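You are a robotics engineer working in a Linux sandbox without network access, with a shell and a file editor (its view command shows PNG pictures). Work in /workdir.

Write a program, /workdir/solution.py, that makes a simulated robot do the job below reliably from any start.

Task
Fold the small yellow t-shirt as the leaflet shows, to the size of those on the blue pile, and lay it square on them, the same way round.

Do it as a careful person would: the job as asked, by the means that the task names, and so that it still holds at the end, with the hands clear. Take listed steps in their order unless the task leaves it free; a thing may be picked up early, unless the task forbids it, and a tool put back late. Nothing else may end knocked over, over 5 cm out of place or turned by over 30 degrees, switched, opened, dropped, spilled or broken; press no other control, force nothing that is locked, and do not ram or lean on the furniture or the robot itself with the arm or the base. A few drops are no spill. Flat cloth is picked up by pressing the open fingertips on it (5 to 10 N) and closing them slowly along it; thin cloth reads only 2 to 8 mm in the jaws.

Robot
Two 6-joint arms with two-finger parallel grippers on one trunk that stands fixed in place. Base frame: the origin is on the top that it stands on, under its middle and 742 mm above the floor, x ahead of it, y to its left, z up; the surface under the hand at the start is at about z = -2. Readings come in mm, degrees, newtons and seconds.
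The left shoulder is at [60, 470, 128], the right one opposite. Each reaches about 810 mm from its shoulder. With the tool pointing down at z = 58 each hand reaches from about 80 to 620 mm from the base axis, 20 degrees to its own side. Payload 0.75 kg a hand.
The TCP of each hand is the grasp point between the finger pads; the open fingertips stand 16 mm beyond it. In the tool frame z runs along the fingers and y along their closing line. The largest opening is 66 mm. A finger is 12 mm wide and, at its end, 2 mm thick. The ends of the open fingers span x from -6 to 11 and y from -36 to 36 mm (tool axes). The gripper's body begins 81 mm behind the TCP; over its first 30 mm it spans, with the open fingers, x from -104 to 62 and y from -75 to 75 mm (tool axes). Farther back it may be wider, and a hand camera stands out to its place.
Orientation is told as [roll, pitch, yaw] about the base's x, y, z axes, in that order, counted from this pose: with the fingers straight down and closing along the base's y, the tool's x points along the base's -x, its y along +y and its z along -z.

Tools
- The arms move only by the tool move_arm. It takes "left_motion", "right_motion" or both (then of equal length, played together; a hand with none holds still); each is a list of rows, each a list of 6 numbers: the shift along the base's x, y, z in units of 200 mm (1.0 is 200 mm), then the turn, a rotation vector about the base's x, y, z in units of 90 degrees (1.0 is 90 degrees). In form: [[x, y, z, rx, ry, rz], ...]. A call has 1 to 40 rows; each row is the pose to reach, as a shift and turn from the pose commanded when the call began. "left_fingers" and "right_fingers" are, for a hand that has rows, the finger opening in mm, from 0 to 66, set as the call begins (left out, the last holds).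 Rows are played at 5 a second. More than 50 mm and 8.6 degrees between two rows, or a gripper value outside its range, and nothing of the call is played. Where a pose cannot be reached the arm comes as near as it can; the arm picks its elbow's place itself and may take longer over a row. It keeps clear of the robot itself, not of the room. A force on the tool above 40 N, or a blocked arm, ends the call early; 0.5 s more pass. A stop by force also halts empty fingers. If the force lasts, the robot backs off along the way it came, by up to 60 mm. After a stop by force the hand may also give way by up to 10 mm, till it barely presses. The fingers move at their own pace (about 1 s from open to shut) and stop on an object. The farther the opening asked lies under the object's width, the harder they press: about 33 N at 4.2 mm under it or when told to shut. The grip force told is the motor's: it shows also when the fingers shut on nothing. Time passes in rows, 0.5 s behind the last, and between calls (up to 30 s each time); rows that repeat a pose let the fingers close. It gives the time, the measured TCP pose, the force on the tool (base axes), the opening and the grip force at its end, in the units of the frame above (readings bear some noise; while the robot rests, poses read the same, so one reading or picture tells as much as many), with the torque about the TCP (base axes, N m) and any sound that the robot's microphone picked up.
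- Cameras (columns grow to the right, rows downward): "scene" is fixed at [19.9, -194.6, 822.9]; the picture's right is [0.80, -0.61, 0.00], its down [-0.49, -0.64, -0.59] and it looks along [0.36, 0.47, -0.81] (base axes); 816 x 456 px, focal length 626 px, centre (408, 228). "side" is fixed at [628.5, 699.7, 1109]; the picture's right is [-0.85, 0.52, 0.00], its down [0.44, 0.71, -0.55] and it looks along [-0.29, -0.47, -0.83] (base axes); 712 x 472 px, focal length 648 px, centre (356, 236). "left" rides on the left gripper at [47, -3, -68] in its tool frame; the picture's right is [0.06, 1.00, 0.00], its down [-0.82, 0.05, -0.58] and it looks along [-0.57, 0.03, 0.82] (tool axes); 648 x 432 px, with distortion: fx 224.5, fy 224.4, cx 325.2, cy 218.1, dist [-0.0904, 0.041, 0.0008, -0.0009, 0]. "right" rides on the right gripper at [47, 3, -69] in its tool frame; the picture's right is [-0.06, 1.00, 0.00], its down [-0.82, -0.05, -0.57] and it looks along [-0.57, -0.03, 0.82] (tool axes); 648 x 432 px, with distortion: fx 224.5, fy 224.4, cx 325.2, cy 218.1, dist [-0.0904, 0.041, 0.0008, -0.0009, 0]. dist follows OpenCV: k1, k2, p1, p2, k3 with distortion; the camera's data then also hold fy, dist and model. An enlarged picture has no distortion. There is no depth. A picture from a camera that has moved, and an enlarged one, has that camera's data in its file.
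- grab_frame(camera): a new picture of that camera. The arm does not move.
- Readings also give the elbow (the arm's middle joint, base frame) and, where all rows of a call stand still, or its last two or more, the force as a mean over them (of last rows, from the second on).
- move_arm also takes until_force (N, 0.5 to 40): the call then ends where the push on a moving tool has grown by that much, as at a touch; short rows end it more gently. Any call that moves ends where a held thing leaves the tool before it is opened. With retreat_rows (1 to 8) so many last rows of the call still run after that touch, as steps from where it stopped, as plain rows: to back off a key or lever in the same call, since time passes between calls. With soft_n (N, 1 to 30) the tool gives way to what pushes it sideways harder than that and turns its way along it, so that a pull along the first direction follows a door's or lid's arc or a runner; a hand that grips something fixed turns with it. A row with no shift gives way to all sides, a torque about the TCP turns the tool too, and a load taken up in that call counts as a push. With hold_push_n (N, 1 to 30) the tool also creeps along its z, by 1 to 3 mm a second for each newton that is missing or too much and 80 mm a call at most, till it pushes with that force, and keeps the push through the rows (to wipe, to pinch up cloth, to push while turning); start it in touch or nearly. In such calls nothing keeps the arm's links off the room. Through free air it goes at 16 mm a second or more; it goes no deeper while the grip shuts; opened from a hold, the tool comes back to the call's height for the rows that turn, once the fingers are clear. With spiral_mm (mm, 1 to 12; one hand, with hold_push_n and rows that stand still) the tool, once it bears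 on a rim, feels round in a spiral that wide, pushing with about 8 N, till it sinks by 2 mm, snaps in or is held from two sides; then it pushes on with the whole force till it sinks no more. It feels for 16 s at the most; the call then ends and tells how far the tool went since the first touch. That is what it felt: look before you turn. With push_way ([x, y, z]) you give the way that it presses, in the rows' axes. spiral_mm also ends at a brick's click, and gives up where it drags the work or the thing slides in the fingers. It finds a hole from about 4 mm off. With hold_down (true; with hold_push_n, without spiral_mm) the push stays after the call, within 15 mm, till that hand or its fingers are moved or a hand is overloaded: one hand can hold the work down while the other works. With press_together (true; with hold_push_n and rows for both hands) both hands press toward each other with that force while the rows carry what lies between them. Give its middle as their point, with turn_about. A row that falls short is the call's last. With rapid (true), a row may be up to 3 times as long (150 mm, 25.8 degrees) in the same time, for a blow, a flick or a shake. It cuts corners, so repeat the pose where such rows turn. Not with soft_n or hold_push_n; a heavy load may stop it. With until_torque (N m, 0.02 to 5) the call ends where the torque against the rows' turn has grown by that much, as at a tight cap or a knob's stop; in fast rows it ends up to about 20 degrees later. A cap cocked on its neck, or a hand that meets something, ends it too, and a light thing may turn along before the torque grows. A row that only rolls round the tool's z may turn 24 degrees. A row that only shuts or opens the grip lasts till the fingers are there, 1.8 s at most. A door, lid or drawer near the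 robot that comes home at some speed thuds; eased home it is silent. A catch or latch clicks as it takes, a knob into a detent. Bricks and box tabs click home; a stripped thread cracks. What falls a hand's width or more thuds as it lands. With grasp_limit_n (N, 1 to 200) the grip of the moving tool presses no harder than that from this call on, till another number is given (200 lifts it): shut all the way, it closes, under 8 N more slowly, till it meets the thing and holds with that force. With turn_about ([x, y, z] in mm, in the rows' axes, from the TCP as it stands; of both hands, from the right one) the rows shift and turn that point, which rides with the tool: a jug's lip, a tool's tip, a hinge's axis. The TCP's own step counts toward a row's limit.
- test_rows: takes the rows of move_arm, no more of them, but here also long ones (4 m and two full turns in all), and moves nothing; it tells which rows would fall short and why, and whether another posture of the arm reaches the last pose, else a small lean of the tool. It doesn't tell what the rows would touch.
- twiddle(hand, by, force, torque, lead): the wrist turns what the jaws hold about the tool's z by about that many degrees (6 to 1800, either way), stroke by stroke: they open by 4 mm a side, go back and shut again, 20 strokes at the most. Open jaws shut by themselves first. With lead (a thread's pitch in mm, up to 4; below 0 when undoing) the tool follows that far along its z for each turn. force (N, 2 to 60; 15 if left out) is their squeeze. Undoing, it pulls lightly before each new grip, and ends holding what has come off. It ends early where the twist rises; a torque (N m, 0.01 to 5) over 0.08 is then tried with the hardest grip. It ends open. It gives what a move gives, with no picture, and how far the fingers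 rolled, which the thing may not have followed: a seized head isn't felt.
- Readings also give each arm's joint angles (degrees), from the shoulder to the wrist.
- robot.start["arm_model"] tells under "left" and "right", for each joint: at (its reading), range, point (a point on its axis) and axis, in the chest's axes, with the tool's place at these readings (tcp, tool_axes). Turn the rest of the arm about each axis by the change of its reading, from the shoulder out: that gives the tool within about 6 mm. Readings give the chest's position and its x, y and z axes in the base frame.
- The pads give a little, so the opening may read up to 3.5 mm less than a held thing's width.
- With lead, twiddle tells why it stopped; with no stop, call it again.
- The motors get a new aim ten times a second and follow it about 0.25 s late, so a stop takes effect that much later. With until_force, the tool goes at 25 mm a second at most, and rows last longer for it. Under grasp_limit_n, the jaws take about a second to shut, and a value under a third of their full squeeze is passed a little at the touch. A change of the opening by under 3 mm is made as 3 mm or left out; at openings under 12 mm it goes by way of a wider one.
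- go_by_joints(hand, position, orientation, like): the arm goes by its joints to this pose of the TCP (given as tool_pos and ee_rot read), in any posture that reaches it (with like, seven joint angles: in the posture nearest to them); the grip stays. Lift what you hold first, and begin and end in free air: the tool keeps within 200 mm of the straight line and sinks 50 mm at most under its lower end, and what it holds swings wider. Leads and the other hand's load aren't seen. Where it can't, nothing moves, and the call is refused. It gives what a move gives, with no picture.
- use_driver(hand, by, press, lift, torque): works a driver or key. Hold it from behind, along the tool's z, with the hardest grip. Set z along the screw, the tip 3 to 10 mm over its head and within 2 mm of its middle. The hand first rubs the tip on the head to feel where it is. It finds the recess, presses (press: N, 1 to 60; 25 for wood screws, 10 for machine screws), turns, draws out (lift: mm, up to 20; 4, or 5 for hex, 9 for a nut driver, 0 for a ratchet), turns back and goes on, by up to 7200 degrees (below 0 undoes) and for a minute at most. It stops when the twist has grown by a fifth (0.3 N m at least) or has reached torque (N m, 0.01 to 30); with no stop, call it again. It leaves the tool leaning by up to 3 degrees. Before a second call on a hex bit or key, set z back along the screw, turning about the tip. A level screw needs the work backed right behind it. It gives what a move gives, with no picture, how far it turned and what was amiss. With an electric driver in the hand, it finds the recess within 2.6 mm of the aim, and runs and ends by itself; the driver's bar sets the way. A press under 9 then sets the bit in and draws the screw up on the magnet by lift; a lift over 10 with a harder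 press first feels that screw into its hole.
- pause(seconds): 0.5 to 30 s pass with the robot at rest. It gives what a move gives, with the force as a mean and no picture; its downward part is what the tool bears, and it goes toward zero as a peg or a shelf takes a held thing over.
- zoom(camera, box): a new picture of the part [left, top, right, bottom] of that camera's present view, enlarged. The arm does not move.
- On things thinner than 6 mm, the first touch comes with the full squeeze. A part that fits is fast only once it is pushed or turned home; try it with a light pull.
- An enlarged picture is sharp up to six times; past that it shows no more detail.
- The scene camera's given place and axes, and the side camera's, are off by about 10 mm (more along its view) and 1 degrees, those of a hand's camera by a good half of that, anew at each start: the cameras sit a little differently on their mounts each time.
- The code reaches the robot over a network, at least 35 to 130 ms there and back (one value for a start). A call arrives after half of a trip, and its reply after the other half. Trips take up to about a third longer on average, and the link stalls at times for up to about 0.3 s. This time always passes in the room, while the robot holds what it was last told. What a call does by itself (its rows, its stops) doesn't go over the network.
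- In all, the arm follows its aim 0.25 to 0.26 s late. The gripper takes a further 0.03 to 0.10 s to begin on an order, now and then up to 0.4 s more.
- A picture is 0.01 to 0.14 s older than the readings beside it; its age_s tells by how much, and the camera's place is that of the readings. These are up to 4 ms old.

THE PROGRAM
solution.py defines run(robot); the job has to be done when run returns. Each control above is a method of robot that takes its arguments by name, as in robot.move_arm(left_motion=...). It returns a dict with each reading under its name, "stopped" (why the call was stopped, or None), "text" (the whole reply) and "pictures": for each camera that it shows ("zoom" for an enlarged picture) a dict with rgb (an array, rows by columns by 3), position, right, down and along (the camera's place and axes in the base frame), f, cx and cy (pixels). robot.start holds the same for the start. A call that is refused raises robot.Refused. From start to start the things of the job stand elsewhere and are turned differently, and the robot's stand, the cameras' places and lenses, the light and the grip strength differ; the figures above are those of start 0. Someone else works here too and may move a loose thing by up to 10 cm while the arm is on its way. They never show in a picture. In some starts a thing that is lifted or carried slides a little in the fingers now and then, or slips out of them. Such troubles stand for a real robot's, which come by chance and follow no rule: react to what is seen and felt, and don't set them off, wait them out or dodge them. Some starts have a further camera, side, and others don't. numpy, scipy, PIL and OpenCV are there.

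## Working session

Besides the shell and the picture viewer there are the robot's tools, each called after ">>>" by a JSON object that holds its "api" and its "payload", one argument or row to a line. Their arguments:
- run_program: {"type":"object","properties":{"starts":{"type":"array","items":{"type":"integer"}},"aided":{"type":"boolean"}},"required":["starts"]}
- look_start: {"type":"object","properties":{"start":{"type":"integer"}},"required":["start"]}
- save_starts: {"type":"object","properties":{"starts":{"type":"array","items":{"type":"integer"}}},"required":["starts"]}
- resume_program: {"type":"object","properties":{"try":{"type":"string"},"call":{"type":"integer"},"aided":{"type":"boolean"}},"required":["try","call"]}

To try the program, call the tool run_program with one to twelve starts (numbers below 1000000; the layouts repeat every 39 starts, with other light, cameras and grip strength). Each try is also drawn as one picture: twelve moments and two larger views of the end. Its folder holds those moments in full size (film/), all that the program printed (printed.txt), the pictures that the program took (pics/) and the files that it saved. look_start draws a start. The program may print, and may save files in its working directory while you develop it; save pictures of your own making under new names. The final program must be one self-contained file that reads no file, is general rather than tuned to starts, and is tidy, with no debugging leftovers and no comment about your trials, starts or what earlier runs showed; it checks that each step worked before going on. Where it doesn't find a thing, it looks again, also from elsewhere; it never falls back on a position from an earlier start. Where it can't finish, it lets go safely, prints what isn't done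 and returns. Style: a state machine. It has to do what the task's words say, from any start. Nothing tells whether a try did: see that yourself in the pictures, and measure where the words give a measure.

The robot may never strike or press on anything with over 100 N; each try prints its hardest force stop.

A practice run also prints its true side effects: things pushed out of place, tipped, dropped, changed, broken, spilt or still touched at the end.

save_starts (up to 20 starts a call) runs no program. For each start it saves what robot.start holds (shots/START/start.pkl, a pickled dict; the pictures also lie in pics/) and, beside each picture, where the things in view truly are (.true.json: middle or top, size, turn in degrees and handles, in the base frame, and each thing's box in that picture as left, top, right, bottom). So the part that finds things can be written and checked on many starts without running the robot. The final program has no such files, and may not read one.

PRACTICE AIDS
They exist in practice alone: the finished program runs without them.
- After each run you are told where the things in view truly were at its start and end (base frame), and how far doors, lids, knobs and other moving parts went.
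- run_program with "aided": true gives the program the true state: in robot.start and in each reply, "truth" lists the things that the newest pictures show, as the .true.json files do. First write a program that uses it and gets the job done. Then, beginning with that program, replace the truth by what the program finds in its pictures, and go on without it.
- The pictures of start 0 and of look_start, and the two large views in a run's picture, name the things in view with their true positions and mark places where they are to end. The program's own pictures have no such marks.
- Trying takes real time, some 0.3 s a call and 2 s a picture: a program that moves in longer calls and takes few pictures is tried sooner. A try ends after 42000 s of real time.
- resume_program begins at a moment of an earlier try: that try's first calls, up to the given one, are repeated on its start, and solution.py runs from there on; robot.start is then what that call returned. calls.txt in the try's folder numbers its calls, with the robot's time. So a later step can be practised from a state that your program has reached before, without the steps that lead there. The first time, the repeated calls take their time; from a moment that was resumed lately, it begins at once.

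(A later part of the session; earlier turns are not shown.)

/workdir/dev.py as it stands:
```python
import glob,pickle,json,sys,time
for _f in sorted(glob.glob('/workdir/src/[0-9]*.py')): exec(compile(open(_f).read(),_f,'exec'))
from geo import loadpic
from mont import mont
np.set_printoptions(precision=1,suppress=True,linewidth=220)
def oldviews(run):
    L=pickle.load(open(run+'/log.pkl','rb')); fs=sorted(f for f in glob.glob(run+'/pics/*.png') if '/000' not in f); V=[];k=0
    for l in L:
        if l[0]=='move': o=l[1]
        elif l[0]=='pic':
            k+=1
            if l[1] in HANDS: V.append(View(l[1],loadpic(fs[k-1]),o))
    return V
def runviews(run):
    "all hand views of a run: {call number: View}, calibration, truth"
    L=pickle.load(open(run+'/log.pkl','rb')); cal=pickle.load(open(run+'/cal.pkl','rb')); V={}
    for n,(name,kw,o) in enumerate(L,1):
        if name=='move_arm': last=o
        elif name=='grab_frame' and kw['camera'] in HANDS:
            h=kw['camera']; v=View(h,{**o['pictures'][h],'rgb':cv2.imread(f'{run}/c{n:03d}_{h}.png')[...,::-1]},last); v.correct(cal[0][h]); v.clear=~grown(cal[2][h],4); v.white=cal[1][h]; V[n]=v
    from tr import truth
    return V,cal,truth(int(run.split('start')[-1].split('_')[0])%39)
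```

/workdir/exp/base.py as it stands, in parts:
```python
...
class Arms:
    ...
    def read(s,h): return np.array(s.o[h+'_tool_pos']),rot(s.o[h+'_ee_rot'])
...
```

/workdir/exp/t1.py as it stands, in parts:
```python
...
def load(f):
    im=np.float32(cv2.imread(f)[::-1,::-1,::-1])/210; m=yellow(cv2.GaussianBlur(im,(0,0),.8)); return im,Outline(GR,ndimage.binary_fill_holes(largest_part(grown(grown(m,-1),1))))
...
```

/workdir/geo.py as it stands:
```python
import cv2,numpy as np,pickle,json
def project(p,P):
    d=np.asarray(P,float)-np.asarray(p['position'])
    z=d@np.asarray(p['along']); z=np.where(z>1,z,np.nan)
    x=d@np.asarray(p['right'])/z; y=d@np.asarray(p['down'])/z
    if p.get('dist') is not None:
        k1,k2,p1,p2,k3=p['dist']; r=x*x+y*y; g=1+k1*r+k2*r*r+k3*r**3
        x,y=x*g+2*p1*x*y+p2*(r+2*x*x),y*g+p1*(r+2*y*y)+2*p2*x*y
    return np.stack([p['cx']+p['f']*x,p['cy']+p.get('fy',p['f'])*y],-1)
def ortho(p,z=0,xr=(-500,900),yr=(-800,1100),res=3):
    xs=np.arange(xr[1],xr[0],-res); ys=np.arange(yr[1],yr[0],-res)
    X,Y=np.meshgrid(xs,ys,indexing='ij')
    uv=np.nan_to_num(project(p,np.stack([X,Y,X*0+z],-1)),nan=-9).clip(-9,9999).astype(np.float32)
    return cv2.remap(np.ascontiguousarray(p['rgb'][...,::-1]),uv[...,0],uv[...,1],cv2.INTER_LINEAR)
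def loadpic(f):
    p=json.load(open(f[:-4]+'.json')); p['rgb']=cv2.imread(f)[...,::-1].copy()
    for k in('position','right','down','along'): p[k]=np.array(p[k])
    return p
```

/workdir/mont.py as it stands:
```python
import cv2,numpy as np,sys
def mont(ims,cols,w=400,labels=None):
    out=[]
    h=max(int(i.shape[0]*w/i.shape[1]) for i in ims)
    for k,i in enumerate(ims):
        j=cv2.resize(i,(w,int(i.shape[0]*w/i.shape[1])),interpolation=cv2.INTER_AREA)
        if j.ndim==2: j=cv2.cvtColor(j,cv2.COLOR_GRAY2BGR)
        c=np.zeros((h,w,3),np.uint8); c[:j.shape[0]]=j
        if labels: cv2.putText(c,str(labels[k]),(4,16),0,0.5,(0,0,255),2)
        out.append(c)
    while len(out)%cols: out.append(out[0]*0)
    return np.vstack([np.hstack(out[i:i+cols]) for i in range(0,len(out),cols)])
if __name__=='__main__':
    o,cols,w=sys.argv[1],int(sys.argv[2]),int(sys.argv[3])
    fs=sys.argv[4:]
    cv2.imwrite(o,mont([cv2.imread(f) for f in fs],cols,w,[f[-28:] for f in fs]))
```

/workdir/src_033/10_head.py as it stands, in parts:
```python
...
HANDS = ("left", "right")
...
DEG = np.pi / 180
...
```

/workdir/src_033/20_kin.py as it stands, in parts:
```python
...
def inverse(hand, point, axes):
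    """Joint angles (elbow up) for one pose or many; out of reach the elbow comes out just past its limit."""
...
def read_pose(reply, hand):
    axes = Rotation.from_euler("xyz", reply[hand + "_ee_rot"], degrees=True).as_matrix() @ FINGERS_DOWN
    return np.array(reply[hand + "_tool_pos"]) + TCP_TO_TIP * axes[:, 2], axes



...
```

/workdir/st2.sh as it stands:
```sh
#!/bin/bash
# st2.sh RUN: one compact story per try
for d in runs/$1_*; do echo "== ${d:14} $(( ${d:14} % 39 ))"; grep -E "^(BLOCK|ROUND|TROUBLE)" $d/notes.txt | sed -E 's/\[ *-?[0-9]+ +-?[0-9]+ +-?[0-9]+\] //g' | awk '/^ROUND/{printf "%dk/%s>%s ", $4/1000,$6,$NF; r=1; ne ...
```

>>> {"api": "run_program", "payload": {
  "starts": [1799,1804,1822,1818,1796,1810,1823,1803,1795,1806,1827,1831],
  "aided": true
}}

```text
start 1799: the program ran to its end; ended at 322 s after 210 calls; force stops 0; side effects: none; picture: runs/033_start1799/film.png
truly, at the start (base frame, mm): small yellow t-shirt middle [162.0, 88.0, 19.0], its own corners (two of the hem, then the upper outer ends) [[106.0, 91.0, 0.0], [168.0, 91.0, -1.0], [162.0, 18.0, -2.0], [176.0, 210.0, -1.0]], the middle of its top edge [219.0, 98.0, -1.0], 22% lying open; leaflet middle [495.0, 136.0, 130.0], turned -103.0 degrees; folded blue t-shirt middle [-6.0, -202.0, 28.0], turned -102.0 degrees; folded blue t-shirt middle [-10.0, -217.0, 7.0], turned -105.0 degrees
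truly, at the end (base frame, mm): small yellow t-shirt middle [-17.0, -201.0, 53.0], its own corners (two of the hem, then the upper outer ends) [[94.0, -157.0, 49.0], [72.0, -228.0, 50.0], [-17.0, -199.0, 54.0], [17.0, -201.0, 44.0]], the middle of its top edge [77.0, -221.0, 51.0], 24% lying open; folded blue t-shirt middle [-6.0, -203.0, 28.0], turned -102.0 degrees; folded blue t-shirt middle [-10.0, -217.0, 7.0], turned -105.0 degrees
Not done: the shirt does not lie square on the pile
Not done: the leaflet is not back in its place

start 1804: the program ran to its end; ended at 285 s after 190 calls; force stops 0; side effects: none; picture: runs/033_start1804/film.png
truly, at the start (base frame, mm): small yellow t-shirt middle [186.0, 46.0, 19.0], its own corners (two of the hem, then the upper outer ends) [[131.0, 35.0, 1.0], [191.0, 51.0, -1.0], [204.0, -22.0, -1.0], [169.0, 168.0, -1.0]], the middle of its top edge [238.0, 70.0, 0.0], 22% lying open; leaflet middle [491.0, 193.0, 130.0], turned -68.0 degrees; folded blue t-shirt middle [42.0, -217.0, 29.0], turned -101.0 degrees; folded blue t-shirt middle [38.0, -226.0, 8.0], turned -104.0 degrees
truly, at the end (base frame, mm): small yellow t-shirt middle [21.0, -227.0, 53.0], its own corners (two of the hem, then the upper outer ends) [[144.0, -196.0, 54.0], [100.0, -263.0, 49.0], [12.0, -254.0, 61.0], [-5.0, -220.0, 44.0]], the middle of its top edge [114.0, -213.0, 47.0], 27% lying open; folded blue t-shirt middle [42.0, -217.0, 29.0], turned -101.0 degrees; folded blue t-shirt middle [38.0, -226.0, 8.0], turned -104.0 degrees; leaflet middle [594.0, 167.0, 130.0], turned -90.0 degrees
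Not done: a part of the shirt sticks out
Not done: the leaflet is not back in its place

start 1822: the program ran to its end; ended at 308 s after 203 calls; force stops 0; side effects: none; picture: runs/033_start1822/film.png
truly, at the start (base frame, mm): small yellow t-shirt middle [281.0, 108.0, 17.0], its own corners (two of the hem, then the upper outer ends) [[226.0, 102.0, -2.0], [287.0, 112.0, -3.0], [293.0, 39.0, -4.0], [275.0, 231.0, -3.0]], the middle of its top edge [336.0, 127.0, -3.0], 22% lying open; folded blue t-shirt middle [92.0, -214.0, 26.0], turned -94.0 degrees; leaflet middle [572.0, 36.0, 128.0], turned -102.0 degrees; folded blue t-shirt middle [90.0, -224.0, 5.0], turned -96.0 degrees
truly, at the end (base frame, mm): small yellow t-shirt middle [81.0, -220.0, 50.0], its own corners (two of the hem, then the upper outer ends) [[190.0, -186.0, 53.0], [185.0, -258.0, 49.0], [94.0, -179.0, 50.0], [94.0, -199.0, 44.0]], the middle of its top edge [182.0, -213.0, 44.0], 24% lying open; folded blue t-shirt middle [92.0, -214.0, 26.0], turned -94.0 degrees; folded blue t-shirt middle [90.0, -224.0, 5.0], turned -96.0 degrees
The shirt lies folded on the pile.
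Not done: the leaflet is not back in its place

start 1818: the program ran to its end; ended at 375 s after 265 calls; force stops 0; side effects: none; picture: runs/033_start1818/film.png
truly, at the start (base frame, mm): small yellow t-shirt middle [140.0, 145.0, 21.0], its own corners (two of the hem, then the upper outer ends) [[86.0, 130.0, 2.0], [145.0, 150.0, 0.0], [163.0, 79.0, 0.0], [114.0, 266.0, 0.0]], the middle of its top edge [191.0, 173.0, 1.0], 22% lying open
truly, at the end (base frame, mm): small yellow t-shirt middle [43.0, -195.0, 54.0], its own corners (two of the hem, then the upper outer ends) [[153.0, -157.0, 51.0], [96.0, -280.0, 56.0], [59.0, -244.0, 50.0], [43.0, -169.0, 45.0]], the middle of its top edge [141.0, -210.0, 46.0], 26% lying open; folded blue t-shirt middle [52.0, -196.0, 30.0], turned -98.0 degrees; folded blue t-shirt middle [50.0, -209.0, 9.0], turned -100.0 degrees
The shirt lies folded on the pile.
Not done: the leaflet is not back in its place

start 1796: the program ran to its end; ended at 316 s after 217 calls; force stops 0; side effects: none; picture: runs/033_start1796/film.png
truly, at the start (base frame, mm): small yellow t-shirt middle [124.0, -120.0, 18.0], its own corners (two of the hem, then the upper outer ends) [[180.0, -112.0, -1.0], [119.0, -124.0, -2.0], [110.0, -51.0, -3.0], [135.0, -243.0, -2.0]], the middle of its top edge [71.0, -141.0, -2.0], 22% lying open; folded blue t-shirt middle [212.0, 210.0, 27.0], turned 82.0 degrees; folded blue t-shirt middle [215.0, 220.0, 6.0], turned 80.0 degrees
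truly, at the end (base frame, mm): small yellow t-shirt middle [262.0, -128.0, 3.0], its own corners (two of the hem, then the upper outer ends) [[423.0, 86.0, -2.0], [161.0, 44.0, 9.0], [122.0, -282.0, -1.0], [148.0, -89.0, 0.0]], the middle of its top edge [244.0, -326.0, -2.0], 57% lying open; folded blue t-shirt middle [215.0, 213.0, 27.0], turned 80.0 degrees; folded blue t-shirt middle [217.0, 224.0, 6.0], turned 79.0 degrees
Not done: the shirt is not spread out

start 1810: the program ran to its end; ended at 413 s after 279 calls; force stops 0; side effects: none; picture: runs/033_start1810/film.png
truly, at the start (base frame, mm): small yellow t-shirt middle [138.0, -112.0, 13.0], its own corners (two of the hem, then the upper outer ends) [[192.0, -101.0, -6.0], [133.0, -117.0, -7.0], [120.0, -44.0, -8.0], [154.0, -234.0, -7.0]], the middle of its top edge [85.0, -136.0, -7.0], 22% lying open; folded blue t-shirt middle [154.0, 226.0, 22.0], turned 62.0 degrees; folded blue t-shirt middle [160.0, 227.0, 1.0], turned 60.0 degrees
truly, at the end (base frame, mm): small yellow t-shirt middle [156.0, 223.0, 46.0], its own corners (two of the hem, then the upper outer ends) [[57.0, 226.0, 43.0], [97.0, 288.0, 43.0], [100.0, 202.0, 56.0], [153.0, 257.0, 42.0]], the middle of its top edge [62.0, 265.0, 41.0], 25% lying open; folded blue t-shirt middle [154.0, 226.0, 22.0], turned 62.0 degrees; folded blue t-shirt middle [160.0, 227.0, 1.0], turned 60.0 degrees
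The shirt lies folded on the pile.

start 1823: the program ran to its end; ended at 331 s after 218 calls; force stops 0; side effects: none; picture: runs/033_start1823/film.png
truly, at the start (base frame, mm): small yellow t-shirt middle [160.0, -112.0, 12.0], its own corners (two of the hem, then the upper outer ends) [[213.0, -95.0, -7.0], [155.0, -117.0, -8.0], [135.0, -46.0, -9.0], [190.0, -231.0, -8.0]], the middle of its top edge [110.0, -141.0, -8.0], 22% lying open; folded blue t-shirt middle [142.0, 181.0, 21.0], turned 88.0 degrees; folded blue t-shirt middle [143.0, 188.0, 0.0], turned 85.0 degrees
truly, at the end (base frame, mm): small yellow t-shirt middle [290.0, -168.0, -4.0], its own corners (two of the hem, then the upper outer ends) [[47.0, -252.0, -8.0], [146.0, 50.0, -3.0], [458.0, 35.0, 5.0], [292.0, -418.0, 7.0]], the middle of its top edge [307.0, -173.0, -4.0], 74% lying open
fold_side: stopped in row 6 (right hand): the held thing left the tool; the commanded pose 
Not done: the shirt is not spread out

start 1803: the program ran to its end; ended at 14 s after 12 calls; force stops 0; side effects: none; picture: runs/033_start1803/film.png
truly, at the start (base frame, mm): small yellow t-shirt middle [87.0, -149.0, 13.0], its own corners (two of the hem, then the upper outer ends) [[140.0, -133.0, -5.0], [82.0, -154.0, -7.0], [63.0, -83.0, -7.0], [115.0, -269.0, -7.0]], the middle of its top edge [37.0, -178.0, -7.0], 22% lying open; folded blue t-shirt middle [193.0, 184.0, 23.0], turned 114.0 degrees; folded blue t-shirt middle [191.0, 193.0, 2.0], turned 111.0 degrees
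truly, at the end (base frame, mm): small yellow t-shirt middle [87.0, -149.0, 13.0], its own corners (two of the hem, then the upper outer ends) [[140.0, -133.0, -5.0], [82.0, -154.0, -7.0], [63.0, -83.0, -7.0], [115.0, -269.0, -7.0]], the middle of its top edge [37.0, -178.0, -7.0], 22% lying open; folded blue t-shirt middle [193.0, 184.0, 23.0], turned 114.0 degrees; folded blue t-shirt middle [191.0, 193.0, 2.0], turned 111.0 degrees
look_around: stopped in row 5 (left hand): the arm was blocked; the commanded pose is now the
look_around: the left hand did not get there
look_around: the left hand did not get there
Not done: the shirt is not spread out

start 1795: the program ran to its end; ended at 293 s after 208 calls; force stops 0; side effects: none; picture: runs/033_start1795/film.png
truly, at the start (base frame, mm): small yellow t-shirt middle [271.0, 56.0, 17.0], its own corners (two of the hem, then the upper outer ends) [[223.0, 28.0, -2.0], [275.0, 63.0, -4.0], [311.0, -2.0, -4.0], [215.0, 166.0, -4.0]], the middle of its top edge [313.0, 96.0, -3.0], 22% lying open; leaflet middle [564.0, -31.0, 127.0], turned -97.0 degrees; folded blue t-shirt middle [107.0, -246.0, 26.0], turned -86.0 degrees; folded blue t-shirt middle [106.0, -257.0, 5.0], turned -89.0 degrees
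truly, at the end (base frame, mm): small yellow t-shirt middle [97.0, -254.0, 51.0], its own corners (two of the hem, then the upper outer ends) [[192.0, -222.0, 46.0], [187.0, -261.0, 46.0], [105.0, -249.0, 59.0], [113.0, -248.0, 41.0]], the middle of its top edge [189.0, -249.0, 41.0], 25% lying open; folded blue t-shirt middle [107.0, -246.0, 26.0], turned -86.0 degrees; folded blue t-shirt middle [106.0, -257.0, 5.0], turned -89.0 degrees
The shirt lies folded on the pile.
Not done: the leaflet is not back in its place

start 1806: the program ran to its end; ended at 328 s after 208 calls; force stops 0; side effects: none; picture: runs/033_start1806/film.png
truly, at the start (base frame, mm): small yellow t-shirt middle [225.0, 131.0, 21.0], its own corners (two of the hem, then the upper outer ends) [[176.0, 105.0, 2.0], [229.0, 137.0, 1.0], [262.0, 72.0, 0.0], [174.0, 243.0, 1.0]], the middle of its top edge [269.0, 169.0, 1.0], 21% lying open; leaflet middle [586.0, 135.0, 132.0], turned -85.0 degrees; folded blue t-shirt middle [165.0, -208.0, 30.0], turned -92.0 degrees; folded blue t-shirt middle [164.0, -217.0, 9.0], turned -95.0 degrees
truly, at the end (base frame, mm): small yellow t-shirt middle [152.0, -208.0, 55.0], its own corners (two of the hem, then the upper outer ends) [[249.0, -143.0, 54.0], [235.0, -228.0, 53.0], [182.0, -178.0, 60.0], [169.0, -185.0, 45.0]], the middle of its top edge [242.0, -248.0, 55.0], 26% lying open; folded blue t-shirt middle [165.0, -209.0, 30.0], turned -92.0 degrees; folded blue t-shirt middle [164.0, -217.0, 9.0], turned -95.0 degrees
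Not done: the shirt is not folded neatly

start 1827: the program ran to its end; ended at 345 s after 245 calls; force stops 0; side effects: none; picture: runs/033_start1827/film.png
truly, at the start (base frame, mm): small yellow t-shirt middle [248.0, -10.0, 21.0], its own corners (two of the hem, then the upper outer ends) [[193.0, -22.0, 2.0], [253.0, -6.0, 1.0], [267.0, -78.0, 0.0], [229.0, 111.0, 1.0]], the middle of its top edge [300.0, 14.0, 1.0], 22% lying open; leaflet middle [500.0, 145.0, 132.0], turned -84.0 degrees; folded blue t-shirt middle [45.0, -247.0, 30.0], turned -80.0 degrees; folded blue t-shirt middle [47.0, -249.0, 9.0], turned -83.0 degrees
truly, at the end (base frame, mm): small yellow t-shirt middle [31.0, -248.0, 54.0], its own corners (two of the hem, then the upper outer ends) [[114.0, -156.0, 57.0], [114.0, -281.0, 49.0], [55.0, -242.0, 56.0], [38.0, -228.0, 45.0]], the middle of its top edge [113.0, -220.0, 47.0], 27% lying open; folded blue t-shirt middle [45.0, -247.0, 30.0], turned -80.0 degrees; folded blue t-shirt middle [47.0, -249.0, 9.0], turned -83.0 degrees
Not done: the shirt does not lie square on the pile
Not done: the leaflet is not back in its place

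start 1831: the program ran to its end; ended at 331 s after 229 calls; force stops 0; side effects: none; picture: runs/033_start1831/film.png
truly, at the start (base frame, mm): small yellow t-shirt middle [172.0, -42.0, 18.0], its own corners (two of the hem, then the upper outer ends) [[227.0, -35.0, -1.0], [166.0, -46.0, -3.0], [159.0, 27.0, -3.0], [179.0, -165.0, -3.0]], the middle of its top edge [117.0, -62.0, -2.0], 22% lying open; folded blue t-shirt middle [272.0, 250.0, 27.0], turned 78.0 degrees; folded blue t-shirt middle [276.0, 261.0, 6.0], turned 75.0 degrees
truly, at the end (base frame, mm): small yellow t-shirt middle [280.0, -78.0, 0.0], its own corners (two of the hem, then the upper outer ends) [[61.0, -212.0, 12.0], [80.0, 64.0, 12.0], [356.0, 76.0, 3.0], [361.0, -293.0, -2.0]], the middle of its top edge [478.0, -84.0, -1.0], 90% lying open; folded blue t-shirt middle [272.0, 250.0, 27.0], turned 78.0 degrees; folded blue t-shirt middle [276.0, 261.0, 6.0], turned 75.0 degrees
Not done: the shirt is not spread out
```

```bash
cd /workdir; ./st2.sh 033 2>&1 | cut -c1-220 | head -90; cat runs/033_start1803/notes.txt | cut -c1-260
```

```text
== 1795 1
30k/0.0>rope 74k/0.69>ends 99k/0.48>ends 111k/0.97>hem 139k/0.96>fold_side 
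   packet [327  13] -177.0 [238 174   3   4] carry_to_pile
   laid [ 4 -3] 0.3 [209 181   2   5] collar -12 [62] uncurl
   laid [ 4 -2] -0.7 [212 177   2   4] collar -2 [46] check_edges
   edges [(3, 6), (3, -1)] [105, -26] rumple 0.143 finish
== 1796 2
31k/0.0>rope 64k/0.0>ends 87k/0.41>ends 107k/0.9>hem 137k/0.89>fold_side 
   packet [200 -21] -19.4 [246 181  10  11] assess
42k/0.92>rope 61k/0.0>ends 81k/0.78>finish 
== 1799 5
30k/0.0>rope 53k/0.0>ends 71k/0.12>ends 105k/0.92>hem 134k/0.91>fold_side 
   packet [328  -5] 178.4 [227 166   4   5] carry_to_pile
   laid [ 9 -5] 3.4 [200 174   6   7] collar 6 [50] uncurl
   laid [ 9 -5] 2.9 [203 174   6   7] collar 0 [49] square_up
   laid [ 3 -2] 0.9 [206 171   6   6] collar -8 [43] take_off
== 1803 9
   TROUBLE look_around stopped in row 5 (left hand): the arm was blocked; the commanded pose is now the measured one 
   TROUBLE look_around the left hand did not get there 
   TROUBLE look_around the left hand did not get there 
== 1804 10
30k/0.0>rope 62k/0.0>ends 106k/0.99>hem 137k/0.98>fold_side 
   packet [313  -5] -176.1 [223 177   2   4] carry_to_pile
   laid [ -3 -11] 4.2 [220 182   2   3] collar 8 [53] uncurl
   laid [-2 -7] 3.0 [220 182   3   3] collar 18 [50] uncurl
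   laid [-1 -6] 2.7 [220 182   3   4] collar 18 [49] check_edges
   edges [(2, 15), (1, 3)] [90, -24] rumple 0.156 take_off
== 1806 12
30k/0.0>rope 58k/0.0>ends 97k/0.54>ends 110k/0.96>hem 136k/0.96>fold_side 
   packet [320 117] 170.8 [233 180   2   7] carry_to_pile
   laid [5 1] -1.4 [202 186   1   3] collar -12 [64] uncurl
   laid [4 0] -0.3 [203 187   2   4] collar -40 [51] uncurl
   laid [4 0] -0.0 [203 187   2   5] collar -26 [51] take_off
== 1810 16
29k/0.0>rope 67k/0.02>ends 89k/0.8>hem 132k/0.85>sleeves 94k/0.83>hem 114k/0.6>ends 112k/0.53>ends 101k/0.95>hem 136k/0.9>fold_side 
   packet [205 -33] -9.8 [237 182   4   4] carry_to_pile
   laid [6 1] 1.5 [209 178   3   5] collar 14 [61] uncurl
   laid [4 0] 2.1 [212 179   3   5] collar 10 [42] square_up
   laid [ 4 -1] 2.0 [209 176   3   3] collar 12 [41] check_edges
   edges [(2, 3), (1, -1)] [97, -92] rumple 0.088 finish
== 1818 24
29k/0.0>rope 57k/0.0>ends 92k/0.51>ends 106k/0.98>hem 138k/0.98>fold_side 
   packet [316 109] 169.8 [230 174   3   3] carry_to_pile
   laid [11 -4] 2.9 [204 182   5   5] collar 4 [50] uncurl
   laid [11 -5] 2.6 [204 183   6   6] collar 0 [46] square_up
   laid [ 8 -2] 0.8 [207 180   7   9] collar 0 [43] square_up
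   laid [3 1] -2.2 [210 178   7  11] collar 6 [45] check_edges
   edges [(3, 1), (1, -2)] [82, -37] rumple 0.133 finish
== 1822 28
29k/0.0>rope 58k/0.0>ends 105k/0.98>hem 143k/0.96>fold_side 
   packet [323   6] -175.9 [224 171   2   3] carry_to_pile
   laid [  1 -15] 4.9 [208 173   2   3] collar 4 [41] uncurl
   laid [  0 -15] 4.6 [213 174   2   3] collar 14 [41] square_up
   laid [ 2 -2] -0.4 [205 172   6  10] collar 4 [45] check_edges
   edges [(3, 3), (2, 2)] [96, -23] rumple 0.099 finish
== 1823 29
30k/0.0>rope 73k/0.36>ends 94k/0.38>ends 94k/0.87>hem 127k/0.75>sleeves 109k/0.97>hem 137k/0.96>fold_side 
   TROUBLE fold_side stopped in row 6 (right hand): the held thing left the tool; the commanded pose is now the measured one 
72k/0.0>ends 86k/0.0>ends 105k/0.98>finish 
== 1827 33
30k/0.0>rope 65k/0.0>ends 93k/0.44>ends 109k/0.97>hem 139k/0.96>fold_side 
   packet [321 130] 172.7 [231 181   3   4] carry_to_pile
   laid [  9 -21] 10.5 [209 198   4   5] collar 4 [50] uncurl
   laid [  9 -20] 10.3 [210 197   4   5] collar 0 [45] square_up
   laid [ 4 -1] 3.9 [204 190   8  10] collar -4 [46] square_up
   laid [2 3] 1.4 [205 189   7  12] collar 4 [50] take_off
== 1831 37
27k/0.0>rope 46k/0.0>ends 103k/0.95>hem 135k/0.92>fold_side 
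   packet [250 -30] -5.7 [222 183  12   8] assess
38k/0.95>rope 52k/0.0>ends 85k/0.8>hem 130k/0.89>finish 
#1 2.7s/2 rows 5 l:[319  97 388] F[-1.3  1.3 -4.4] w65.9/0 r:[ 229 -251  381] F[-1.5 -1.4 -1.4] w65.9/0 stopped in row 5 (left hand): the arm was blocked; the commanded pose 
   !! stops so far: 1
TROUBLE look_around stopped in row 5 (left hand): the arm was blocked; the commanded pose is now the measured one 
#2 3.5s/2 rows 1 l:[320  96 385] F[-0.8  0.4 -2.7] w30.1/0 r:[ 229 -251  381] F[-0.5  1.1  0.8] w30.1/0 
   !! left hand out of reach, approached as far as the arm can: row 1 (row 1: joint 3, 5 at its end (1 is at the shoulder); short by 9.0 mm and 1.0 degrees)
   !! stops so far: 1
#3 4.5s/3 rows 3 l:[320  96 385] F[-1.4  0.8 -3.5] w30.1/0 r:[ 231 -249  396] F[-0.6 -0.2 -1.9] w30.1/0 
   !! left hand out of reach, approached as far as the arm can: row 1 (row 1: joint 3, 5 at its end (1 is at the shoulder); short by 15.0 mm and 6.0 degrees)
   !! stops so far: 1
#4 5.3s/4 rows 2 l:[320  96 385] F[-1.9  1.4 -3.5] w30.1/0 r:[ 231 -248  414] F[ 1.2  0.4 -1.2] w30.1/0 
   !! left hand out of reach, approached as far as the arm can: row 1 (row 1: joint 3, 5 at its end (1 is at the shoulder); short by 14.0 mm and 5.0 degrees)
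   !! stops so far: 1
#5 6.6s/5 rows 3 l:[317  99 391] F[-2.2  3.9 -3.7] w65.9/0 r:[ 231 -248  408] F[1.1 1.6 3.4] w65.9/0 
   !! left hand out of reach, approached as far as the arm can: row 1 (row 1: joint 3, 5 at its end (1 is at the shoulder); short by 58.0 mm and 7.0 degrees)
   !! stops so far: 1
TROUBLE look_around the left hand did not get there 
#6 8.0s/6 rows 1 l:[317  99 391] F[-1.9  1.8 -2.9] w30.1/0 r:[ 231 -248  408] F[1.5 1.6 2. ] w30.1/0 
   !! left hand out of reach, approached as far as the arm can: row 1 (row 1: joint 3, 5 at its end (1 is at the shoulder); short by 9.0 mm and 1.0 degrees)
   !! stops so far: 1
#7 8.8s/7 rows 3 l:[317  99 391] F[-0.1  2.  -3.5] w30.1/0 r:[ 231 -248  423] F[-0.9  1.  -2.1] w30.1/0 
   !! left hand out of reach, approached as far as the arm can: row 1 (row 1: joint 3, 5 at its end (1 is at the shoulder); short by 17.0 mm and 6.0 degrees)
   !! stops so far: 1
#8 9.6s/7 rows 2 l:[317  99 391] F[-2.6  2.  -3.1] w30.1/0 r:[ 231 -248  445] F[ 0.8 -0.8 -3.7] w30.1/0 
   !! left hand out of reach, approached as far as the arm can: row 1 (row 1: joint 3, 5 at its end (1 is at the shoulder); short by 14.0 mm and 5.0 degrees)
   !! stops so far: 1
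#9 11.0s/8 rows 3 l:[317  99 391] F[-1.3  1.2 -3.1] w65.9/0 r:[ 231 -247  427] F[1.8 1.8 4.6] w65.9/0 
   !! left hand out of reach, approached as far as the arm can: row 1 (row 1: joint 3, 5 at its end (1 is at the shoulder); short by 59.0 mm and 7.0 degrees)
   !! stops so far: 1
TROUBLE look_around the left hand did not get there 
#10 12.4s/9 rows 1 l:[317  99 391] F[-1.9  1.6 -3.3] w30.1/0 r:[ 231 -247  427] F[0.9 1.6 4.4] w30.1/0 
   !! left hand out of reach, approached as far as the arm can: row 1 (row 1: joint 3, 5 at its end (1 is at the shoulder); short by 9.0 mm and 1.0 degrees)
   !! stops so far: 1
#11 13.3s/10 rows 3 l:[317  99 391] F[-2.   1.5 -2.8] w30.1/0 r:[ 231 -248  442] F[ 0.4  0.  -2.4] w30.1/0 
   !! left hand out of reach, approached as far as the arm can: row 1 (row 1: joint 3, 5 at its end (1 is at the shoulder); short by 15.0 mm and 6.0 degrees)
   !! stops so far: 1
#12 14.1s/11 rows 2 l:[317  99 391] F[-1.2  1.9 -3.5] w30.1/0 r:[ 230 -249  464] F[-1.3 -1.3 -2.8] w30.1/0 
   !! left hand out of reach, approached as far as the arm can: row 1 (row 1: joint 3, 5 at its end (1 is at the shoulder); short by 14.0 mm and 5.0 degrees)
   !! stops so far: 1
```

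View /workdir/runs/033_start1803/film.png

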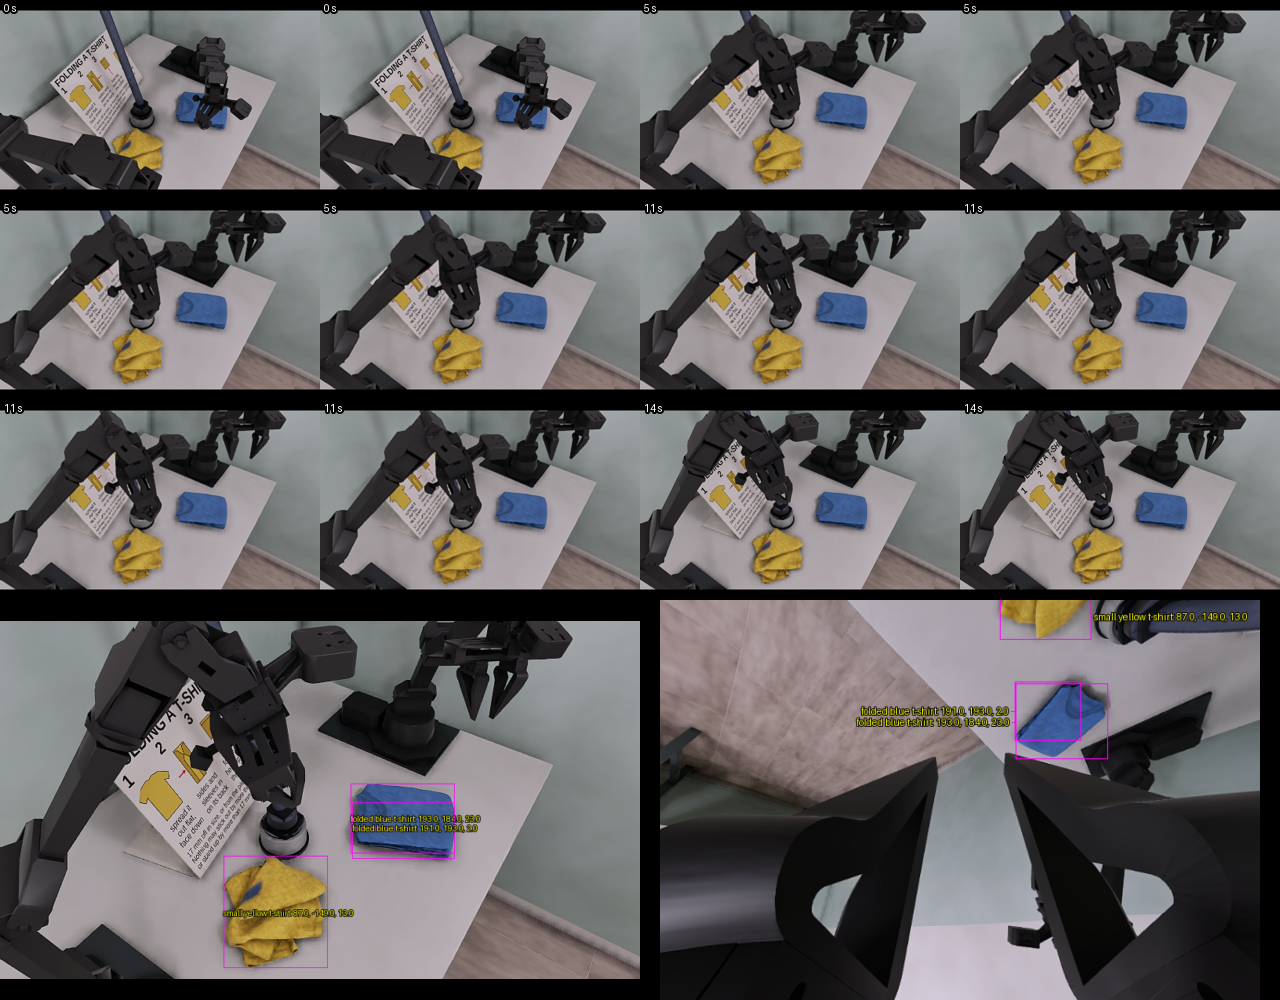

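```bash
cd /workdir; cat src/50_arms.py src/20_kin.py; python3 - <<'E'
import pickle,numpy as np
np.set_printoptions(precision=2,suppress=True,linewidth=200)
L=pickle.load(open('runs/033_start1803/log.pkl','rb'))
for nm,kw,o in L[:2]:
    print(nm,{k:np.array(v) for k,v in kw.items()}); print(o['text'][:1500])
E
```

```text
# ---------------------------------------------------------------- moving the arms

def in_rows(paths, step, swing):
    """Poses along the hands' joint paths of equal length, no farther apart than step and swing."""
    rows = {hand: [] for hand in paths}
    for k in range(1, max(map(len, paths.values()))):
        for count in itertools.count(2):
            parts = {hand: forward(hand, np.linspace(path[k - 1], path[k], count))
                     for hand, path in paths.items()}
            if all(norm(np.diff(points, axis=0)).max() <= step
                   and norm(turn_between(axes[:-1], axes[1:])).max() <= swing
                   for points, axes in parts.values()):
                break
        for hand, (points, axes) in parts.items():
            rows[hand] += zip(points[1:], axes[1:])
    return rows


class Arms:
    """Moves the hands to true poses, allowing for the offsets of the joints' readings."""

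    def __init__(self, robot):
        self.robot, self.reply = robot, robot.start
        self.errors = {hand: np.zeros(len(ERROR_SPREAD)) for hand in HANDS}
        self.command = {hand: read_pose(self.reply, hand) for hand in HANDS}
        self.doubt = dict.fromkeys(HANDS, 0.2)

    def joints(self, hand):
        return inverse(hand, *self.command[hand]) + self.errors[hand][:6]

    def aim(self, hand):
        return forward(hand, self.joints(hand))

    def pose(self, hand):
        return forward(hand, inverse(hand, *read_pose(self.reply, hand)) + self.errors[hand][:6])

    def force(self, hand):
        return np.array(self.reply[hand + "_ft_force"])

    def opening(self, hand):
        return self.reply[hand + "_gripper_width"]

    def as_read(self, hand, q):
        """The readings that go with these joints, with the wrist kept off its stops."""
        offsets = self.errors[hand][:6]
        near_stop = (abs(q - offsets)[3:] > WRIST_STOPS).any()
        return (shifted(hand, q, 0.0, offsets - PITCH_MARGIN) if near_stop else q) - offsets

    def play(self, paths, fingers=None, step=45.0, **options):
        """Plays a joint path for each hand named; returns None, or why it ended early."""
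        rapid = step > 48
        paths = {hand: np.array([inverse(hand, *self.command[hand]), *(self.as_read(hand, q) for q in path)])
                 for hand, path in paths.items()}
        rows = in_rows(paths, step, (20 if rapid else 8.3) * DEG)
        if rapid:
            options["rapid"] = True
        for hand in rows:
            width = fingers.get(hand) if isinstance(fingers, dict) else fingers
            if width is not None:
                options[hand + "_fingers"] = float(width)
        for begin in range(0, max(map(len, rows.values())), 40):
            for hand, path in rows.items():
                point, axes = self.command[hand]
                options[hand + "_motion"] = [
                    np.r_[(p - point - TCP_TO_TIP * (a - axes)[:, 2]) / 200,
                          turn_between(axes, a) / (90 * DEG)].tolist()
                    for p, a in path[begin:begin + 40]]
            self.reply = self.robot.move_arm(**options)
            fault, short = self.reply["stopped"], "out of reach" in self.reply["text"]
            for hand, path in rows.items():
                wanted, reached = path[:begin + 40][-1], read_pose(self.reply, hand)
                astray = norm(reached[0] - wanted[0]) > (30 if short else 50)
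                self.command[hand] = wanted
                if short or astray or self.reply["stopped"]:
                    self.command[hand], self.doubt[hand] = reached, 2.0
                if astray:
                    fault = fault or "the %s hand did not get there" % hand
            if fault:
                return fault
        return None

    def pressed(self, hand, depth):
        """After the hand has crept to a force: its command lies about this far beyond where it stands."""
        point, axes = self.command[hand]
        beyond = (point - read_pose(self.reply, hand)[0]) @ axes[:, 2]
        self.command[hand] = point + (depth - beyond) * axes[:, 2], axes
        self.doubt[hand] += 0.8

    def hangs_free(self, hand):
        """In free air the hand stands about where its command is, which tells how far that has crept."""
        (point, axes), (read_point, read_axes) = self.command[hand], read_pose(self.reply, hand)
        self.doubt[hand] = share = self.doubt[hand] / (1 + self.doubt[hand])
        self.command[hand] = point + share * (read_point - point), turn(share * turn_between(axes, read_axes)) @ axes

    def view(self, hand):
        view = View(hand, self.robot.grab_frame(camera=hand)["pictures"][hand], self.reply)
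        view.correct(self.errors[hand])
        return view


# ---------------------------------------------------------------- the arms' geometry

SHOULDER = {hand: np.array([60.0, 470.0 * SIDE[hand], 128.0]) for hand in HANDS}
UPPER_ARM, FOREARM, WRIST_TO_TIP, TCP_TO_TIP = 305.9, 300.0, 216.0, 16.0
JOINT_LOW = np.array([-170, -88, 25, -165, 8, -168]) * DEG
JOINT_HIGH = np.array([170, 79, 162, 165, 123, 168]) * DEG
WRIST_STOPS, PITCH_MARGIN = np.array([172, 121, 172]) * DEG, np.array([0, 0, 0, 0, 2.5, 0]) * DEG
FINGERS_DOWN = np.diag([-1.0, 1.0, -1.0])
OPEN = 66.0


def spin(axis, angle):
    """Turns (one or many) about the x, y or z axis, given as 0, 1 or 2."""
    one, two = (axis + 1) % 3, (axis + 2) % 3
    matrix = np.zeros(np.shape(angle) + (3, 3))
    matrix[..., axis, axis] = 1
    matrix[..., one, one] = matrix[..., two, two] = np.cos(angle)
    matrix[..., two, one], matrix[..., one, two] = np.sin(angle), -np.sin(angle)
    return matrix


def tool_axes(yaw, lean=0.0, toward=0.0):
    """Fingers down at this yaw, then leaned so that they point toward that bearing."""
    return spin(2, toward) @ spin(1, -lean) @ spin(2, yaw - toward) @ FINGERS_DOWN


def links(hand, q):
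    """Elbow, wrist and tool axes for the joints q: swivel, shoulder, elbow, roll, pitch, roll."""
    q = np.moveaxis(q, -1, 0)
    upper = spin(2, q[0]) @ spin(1, q[1])
    fore = upper @ spin(1, q[2])
    elbow = SHOULDER[hand] + UPPER_ARM * upper[..., 2]
    return elbow, elbow + FOREARM * fore[..., 2], fore @ spin(2, q[3]) @ spin(1, q[4]) @ spin(2, q[5])


def forward(hand, q):
    _, wrist, axes = links(hand, q)
    return wrist + WRIST_TO_TIP * axes[..., 2], axes


def inverse(hand, point, axes):
    """Joint angles (elbow up) for one pose or many; out of reach the elbow comes out just past its limit."""
    w = point - WRIST_TO_TIP * axes[..., 2] - SHOULDER[hand]
    swivel = np.arctan2(w[..., 1], w[..., 0])
    bend = (norm(w) ** 2 - UPPER_ARM ** 2 - FOREARM ** 2) / (2 * UPPER_ARM * FOREARM)
    elbow = np.arccos(np.clip(bend, -1, np.cos(JOINT_LOW[2] - 0.06)))
    shoulder = (np.arctan2(norm(w[..., :2]), w[..., 2])
                - np.arctan2(FOREARM * np.sin(elbow), UPPER_ARM + FOREARM * np.cos(elbow)))
    m = spin(1, -shoulder - elbow) @ spin(2, -swivel) @ axes
    return np.stack([swivel, shoulder, elbow, np.arctan2(m[..., 1, 2], m[..., 0, 2]),
                     np.arccos(np.clip(m[..., 2, 2], -1, 1)),
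                     np.arctan2(m[..., 2, 1], -m[..., 2, 0])], -1)


def shifted(hand, q, shift, offsets=0.0):
    """The joints that move the fingertips by this much; at a joint's limit the tool turns a little."""
    point, axes = forward(hand, q)
    exact, low, high = inverse(hand, point + shift, axes), JOINT_LOW + offsets, JOINT_HIGH + offsets
    if ((exact > low) & (exact < high)).all() and abs(exact - q).max() < 1:
        return exact

    def misfit(x):
        reached, turned = forward(hand, x)
        return np.r_[reached - point - shift, 30 * turn_between(axes, turned), 10 * (x - q)]

    return least_squares(misfit, np.clip(q, low, high), bounds=(low, high), max_nfev=15).x


def azimuth(hand, point):
    return bearing(np.asarray(point)[:2] - SHOULDER[hand][:2])


def read_pose(reply, hand):
    axes = Rotation.from_euler("xyz", reply[hand + "_ee_rot"], degrees=True).as_matrix() @ FINGERS_DOWN
    return np.array(reply[hand + "_tool_pos"]) + TCP_TO_TIP * axes[:, 2], axes



# Balls that cover the gripper: x, y, z from the fingertips' middle, share of the opening in y, radius.
GRIPPER = np.array([[2, 3, -10, 0.5, 9], [2, -3, -10, -0.5, 9], [0, 7, -42, 0.5, 16],
                    [0, -7, -42, -0.5, 16], [0, 10, -80, 0.5, 24], [0, -10, -80, -0.5, 24],
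                    [0, 52, -110, 0, 30], [0, -52, -110, 0, 30], [47, 0, -92, 0, 22],
                    [-82, 10, -125, 0, 33], [-82, -10, -125, 0, 33], [-40, 0, -150, 0, 26],
                    [0, 0, -150, 0, 42], [0, 0, -216, 0, 42]])
ALONG_LINK = np.array([0.0, 0.2, 0.4, 0.6, 0.8])[:, None]
RADII = np.r_[GRIPPER[:, 4], [40] * 9]


def body(hand, q, opening):
    """Middles of the balls that cover the gripper, the forearm and the upper arm."""
    elbow, wrist, axes = links(hand, q)
    elbow, wrist = elbow[..., None, :], wrist[..., None, :]
    local = GRIPPER[:, :3] + np.outer(GRIPPER[:, 3], [0, opening, 0]) + WRIST_TO_TIP * UP
    return np.concatenate([wrist + local @ np.swapaxes(axes, -1, -2), elbow + ALONG_LINK * (wrist - elbow),
                           elbow + ALONG_LINK[1:] * (SHOULDER[hand] - elbow)], -2)


def gap_between(balls, others):
    """The least distance between two arms' balls (one set or many)."""
    squares = ((balls ** 2).sum(-1)[..., None] + (others ** 2).sum(-1)[..., None, :]
               - 2 * balls @ np.swapaxes(others, -1, -2))
    return (np.sqrt(np.maximum(squares, 0)) - RADII[:, None] - RADII).min((-2, -1))
move_arm {'rapid': array(True), 'left_fingers': array(66.), 'right_fingers': array(66.), 'left_motion': array([[-0.01,  0.26,  0.26, -0.01,  0.  , -0.12],
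       [-0.04,  0.5 ,  0.5 , -0.02, -0.  , -0.23],
       [-0.1 ,  0.76,  0.71, -0.03, -0.01, -0.35],
       [-0.19,  1.03,  0.87, -0.04, -0.01, -0.46],
       [-0.31,  1.3 ,  0.99, -0.04, -0.02, -0.58]]), 'right_motion': array([[-0.02,  0.19,  0.1 ,  0.  , -0.01,  0.12],
       [-0.07,  0.38,  0.21,  0.  , -0.01,  0.23],
       [-0.16,  0.55,  0.3 ,  0.01, -0.02,  0.35],
       [-0.28,  0.71,  0.4 ,  0.01, -0.02,  0.46],
       [-0.42,  0.85,  0.48,  0.02, -0.03,  0.58]])}
time: 2.7
left_tool_pos: [316.4, 101.8, 402.7]
left_ee_rot: [-7.4, -16.8, -39.3]
left_ft_force: [-1.3, 1.3, -4.4]
left_wrist_torque: [0.07, 0.05, 0.05]
left_gripper_width: 65.9
left_finger_force: 0.0
left_joint angles: [53.8, 32.7, 0.0, 3.0, 3.8, 126.3, 16.1]
left_elbow: [185.1, 299.0, 348.1]
right_tool_pos: [228.7, -251.4, 397.4]
right_ee_rot: [0.6, -2.3, 51.7]
right_ft_force: [-1.5, -1.4, -1.4]
right_wrist_torque: [0.08, -0.06, -0.01]
right_gripper_width: 65.9
right_finger_force: 0.1
right_joint angles: [51.9, -8.1, 0.0, 65.1, 0.6, 120.8, 0.5]
right_elbow: [70.1, -456.9, 433.0]
left joints allow a turn about the tool's z of: [0.0, 0.0]
right joints allow a turn about the tool's z of: [170.0, -170.0]
chest position: [-0.1, 0.0, 128.0]
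chest axes: [[1.0, 0.0, 0.0], [0.0, 1.0, 0.0], [0.0, 0.0, 1.0]]
stops so far: 1
stopped in row 5 (left hand): the arm was blocked; the commanded pose is now the measured one
move_arm {'left_fingers': array(30.), 'right_fingers': array(30.), 'left_motion': array([[-0.02,  0.03, -0.04, -0.01, -0.01,  0.  ]]), 'right_motion': array([[-0., -0.,  0.,  0.,  0., -0.]])}
time: 3.5
left_tool_pos: [317.7, 100.7, 400.3]
left_ee_rot: [-7.3, -16.5, -39.3]
left_ft_force: [-0.8, 0.4, -2.7]
left_wrist_torque: [0.05, -0.01, -0.01]
left_gripper_width: 30.1
left_finger_force: 0.0
left_joint angles: [53.8, 32.7, 0.0, 3.5, 3.8, 126.0, 16.1]
left_elbow: [185.1, 299.0, 348.1]
left hand out of reach, approached as far as the arm can: row 1 (row 1: joint 3, 5 at its end (1 is at the shoulder); short by 9.0 mm and 1.0 degrees)
right_tool_pos: [229.1, -251.7, 397.4]
right_ee_rot: [0.3, -2.3, 51.6]
right_ft_force: [-0.5, 1.1, 0.8]
right_wrist_torque: [0.0, 0.06, 0.02]
right_gripper_width: 30.1
right_finger_force: 0.0
right_joint angles: [52.0, -8.1, 0.0, 65.1, 0.3, 120.8, 0.5]
right_elbow: [70.1, -456.9, 433.0]
left joints allow a turn about the tool's z of: [0.0, 0.0]
right joints allow a turn about the tool's z of: [170.0, -170.0]
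chest position: [-0.1, 0.0, 128.0]
chest axes: [[1.0, 0.0, 0.0], [0.0, 1.0, 0.0], [0.0, 0.0, 1.0]]
stops so far: 1
```

>>> {"api": "save_starts", "payload": {
  "starts": [1803]
}}

```text
shots/1803: start.pkl, pics/000_scene.true.json, pics/000_right.true.json, pics/000_left.true.json, pics/000_side.true.json
```

```bash
cd /workdir; cat > /tmp/s.py <<'E'
exec(open('/workdir/dev.py').read())
st=pickle.load(open('shots/1803/start.pkl','rb')); print(st['text'][:900])
for j in st['arm_model']['left']['joints'] if 'joints' in st['arm_model']['left'] else []: print(j)
print({k:v for k,v in st['arm_model']['left'].items() if k!='joints'})
rows=[]
for f in glob.glob('shots/*/start.pkl'):
    s=pickle.load(open(f,'rb'))
    for h in HANDS: rows.append((s[h+'_joint angles'][3],int(f.split('/')[1]),h,s[h+'_joint angles'],np.round(inverse(h,*read_pose(s,h))/DEG).tolist(),s[h+'_tool_pos']))
print(len(rows))
for r in sorted(rows)[:14]: print(r[1],r[1]%39,*r[2:])
E
python3 /tmp/s.py
```

```text
time: 0.0
left_tool_pos: [291.9, -10.2, 198.3]
left_ee_rot: [2.4, 1.1, 0.0]
left_ft_force: [-0.4, 1.8, -1.5]
left_wrist_torque: [0.05, 0.06, 0.02]
left_gripper_width: 65.9
left_finger_force: 0.1
left_joint angles: [64.2, 53.9, 0.0, 8.1, 0.0, 120.7, 64.2]
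left_elbow: [180.9, 220.0, 257.1]
right_tool_pos: [314.2, -420.0, 299.0]
right_ee_rot: [-0.2, 0.5, 0.1]
right_ft_force: [0.7, 0.0, 0.3]
right_wrist_torque: [0.01, 0.0, -0.03]
right_gripper_width: 65.9
right_finger_force: 0.0
right_joint angles: [11.2, -17.1, 0.0, 94.3, -0.1, 103.4, 11.1]
right_elbow: [29.0, -476.1, 432.2]
chest position: [-0.1, 0.0, 128.0]
chest axes: [[1.0, -0.0002, 0.0], [0.0002, 1.0, 0.0], [0.0, 0.0, 1.0]]
{'at': [64.25, 53.88, 0.0, 8.06, -0.02, 120.68, 64.19], 'range': [[-175.0, 175.0], [-104.0, 70.0], [0.0, 0.0], [2.0, 178.0], [-175.0, 175.0], [-105.0, 126.0], [-175.0, 175.0]], 'point': [[60.0, 470.0, -48.0], [60.0, 470.0, 0.0], [60.0, 470.0, 0.0], [180.5, 220.1, 128.8], [257.2, 61.2, 222.9], [295.6, -18.3, 269.9], [293.5, -14.0, 165.3]], 'axis': [[0.0, 0.0, -1.0], [0.9007, 0.4345, 0.0], [0.0, 0.0, 0.0], [0.9007, 0.4345, 0.0], [-0.3834, 0.7948, -0.4705], [0.9006, 0.4346, 0.0003], [0.0196, -0.0412, 0.999]], 'slides': [False, False, False, False, False, False, False], 'tcp': [291.7, -10.1, 70.4], 'tool_axes': [[-0.9998, -0.0003, 0.0188], [0.0005, 0.9992, 0.0412], [-0.0188, 0.0412, -0.999]]}
106
1803 9 left [64.2, 53.9, 0.0, 8.1, 0.0, 120.7, 64.2] [-64.0, 53.0, 22.0, 0.0, 108.0, -64.0] [291.9, -10.2, 198.3]
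1645 7 right [64.1, 45.9, 0.0, 19.9, 0.1, 115.2, 64.0] [64.0, 51.0, 22.0, -0.0, 109.0, 64.0] [290.2, 4.3, 217.0]
39 0 right [63.9, 44.8, 0.0, 20.9, 0.1, 115.3, 63.8] [64.0, 50.0, 22.0, 0.0, 109.0, 64.0] [290.1, 0.3, 222.9]
1638 0 right [63.9, 44.8, 0.0, 20.9, 0.1, 115.3, 63.8] [64.0, 50.0, 22.0, 0.0, 109.0, 64.0] [290.2, 0.2, 223.2]
20 20 right [63.8, 43.4, 0.0, 23.1, 0.1, 114.4, 63.7] [64.0, 50.0, 22.0, 0.0, 109.0, 64.0] [289.6, -1.8, 224.4]
7 7 right [64.0, 44.0, 0.0, 23.5, 0.1, 113.4, 63.9] [64.0, 51.0, 22.0, 0.0, 109.0, 64.0] [290.1, 2.2, 217.4]
1641 3 right [63.8, 42.3, 0.0, 25.8, 0.0, 112.6, 63.7] [64.0, 50.0, 22.0, -0.0, 109.0, 64.0] [290.3, -1.6, 221.2]
12 12 right [55.7, 40.8, 0.0, 28.2, 0.1, 112.1, 55.6] [56.0, 50.0, 22.0, 0.0, 110.0, 56.0] [351.8, -42.5, 223.8]
0 0 right [63.6, 40.0, 0.0, 29.8, 0.0, 111.1, 63.5] [64.0, 50.0, 22.0, 0.0, 110.0, 63.0] [290.0, -7.1, 223.2]
17 17 left [63.6, 39.7, 0.0, 31.1, 0.0, 110.2, 63.5] [-64.0, 50.0, 22.0, 0.0, 109.0, -63.0] [290.2, 6.9, 220.0]
32 32 right [63.3, 37.3, 0.0, 34.7, 0.0, 108.9, 63.2] [63.0, 48.0, 24.0, -0.0, 109.0, 63.0] [289.9, -13.3, 223.8]
13 13 right [63.5, 38.2, 0.0, 34.9, 0.1, 107.9, 63.4] [64.0, 49.0, 24.0, -0.0, 108.0, 63.0] [289.9, -8.2, 215.0]
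6 6 right [63.1, 35.6, 0.0, 37.5, 0.1, 107.9, 62.9] [63.0, 47.0, 26.0, -0.0, 108.0, 63.0] [289.5, -18.3, 224.8]
10 10 right [61.7, 30.2, 0.0, 37.6, 0.0, 113.0, 61.6] [62.0, 41.0, 26.0, 0.0, 113.0, 62.0] [286.0, -49.6, 271.0]
```

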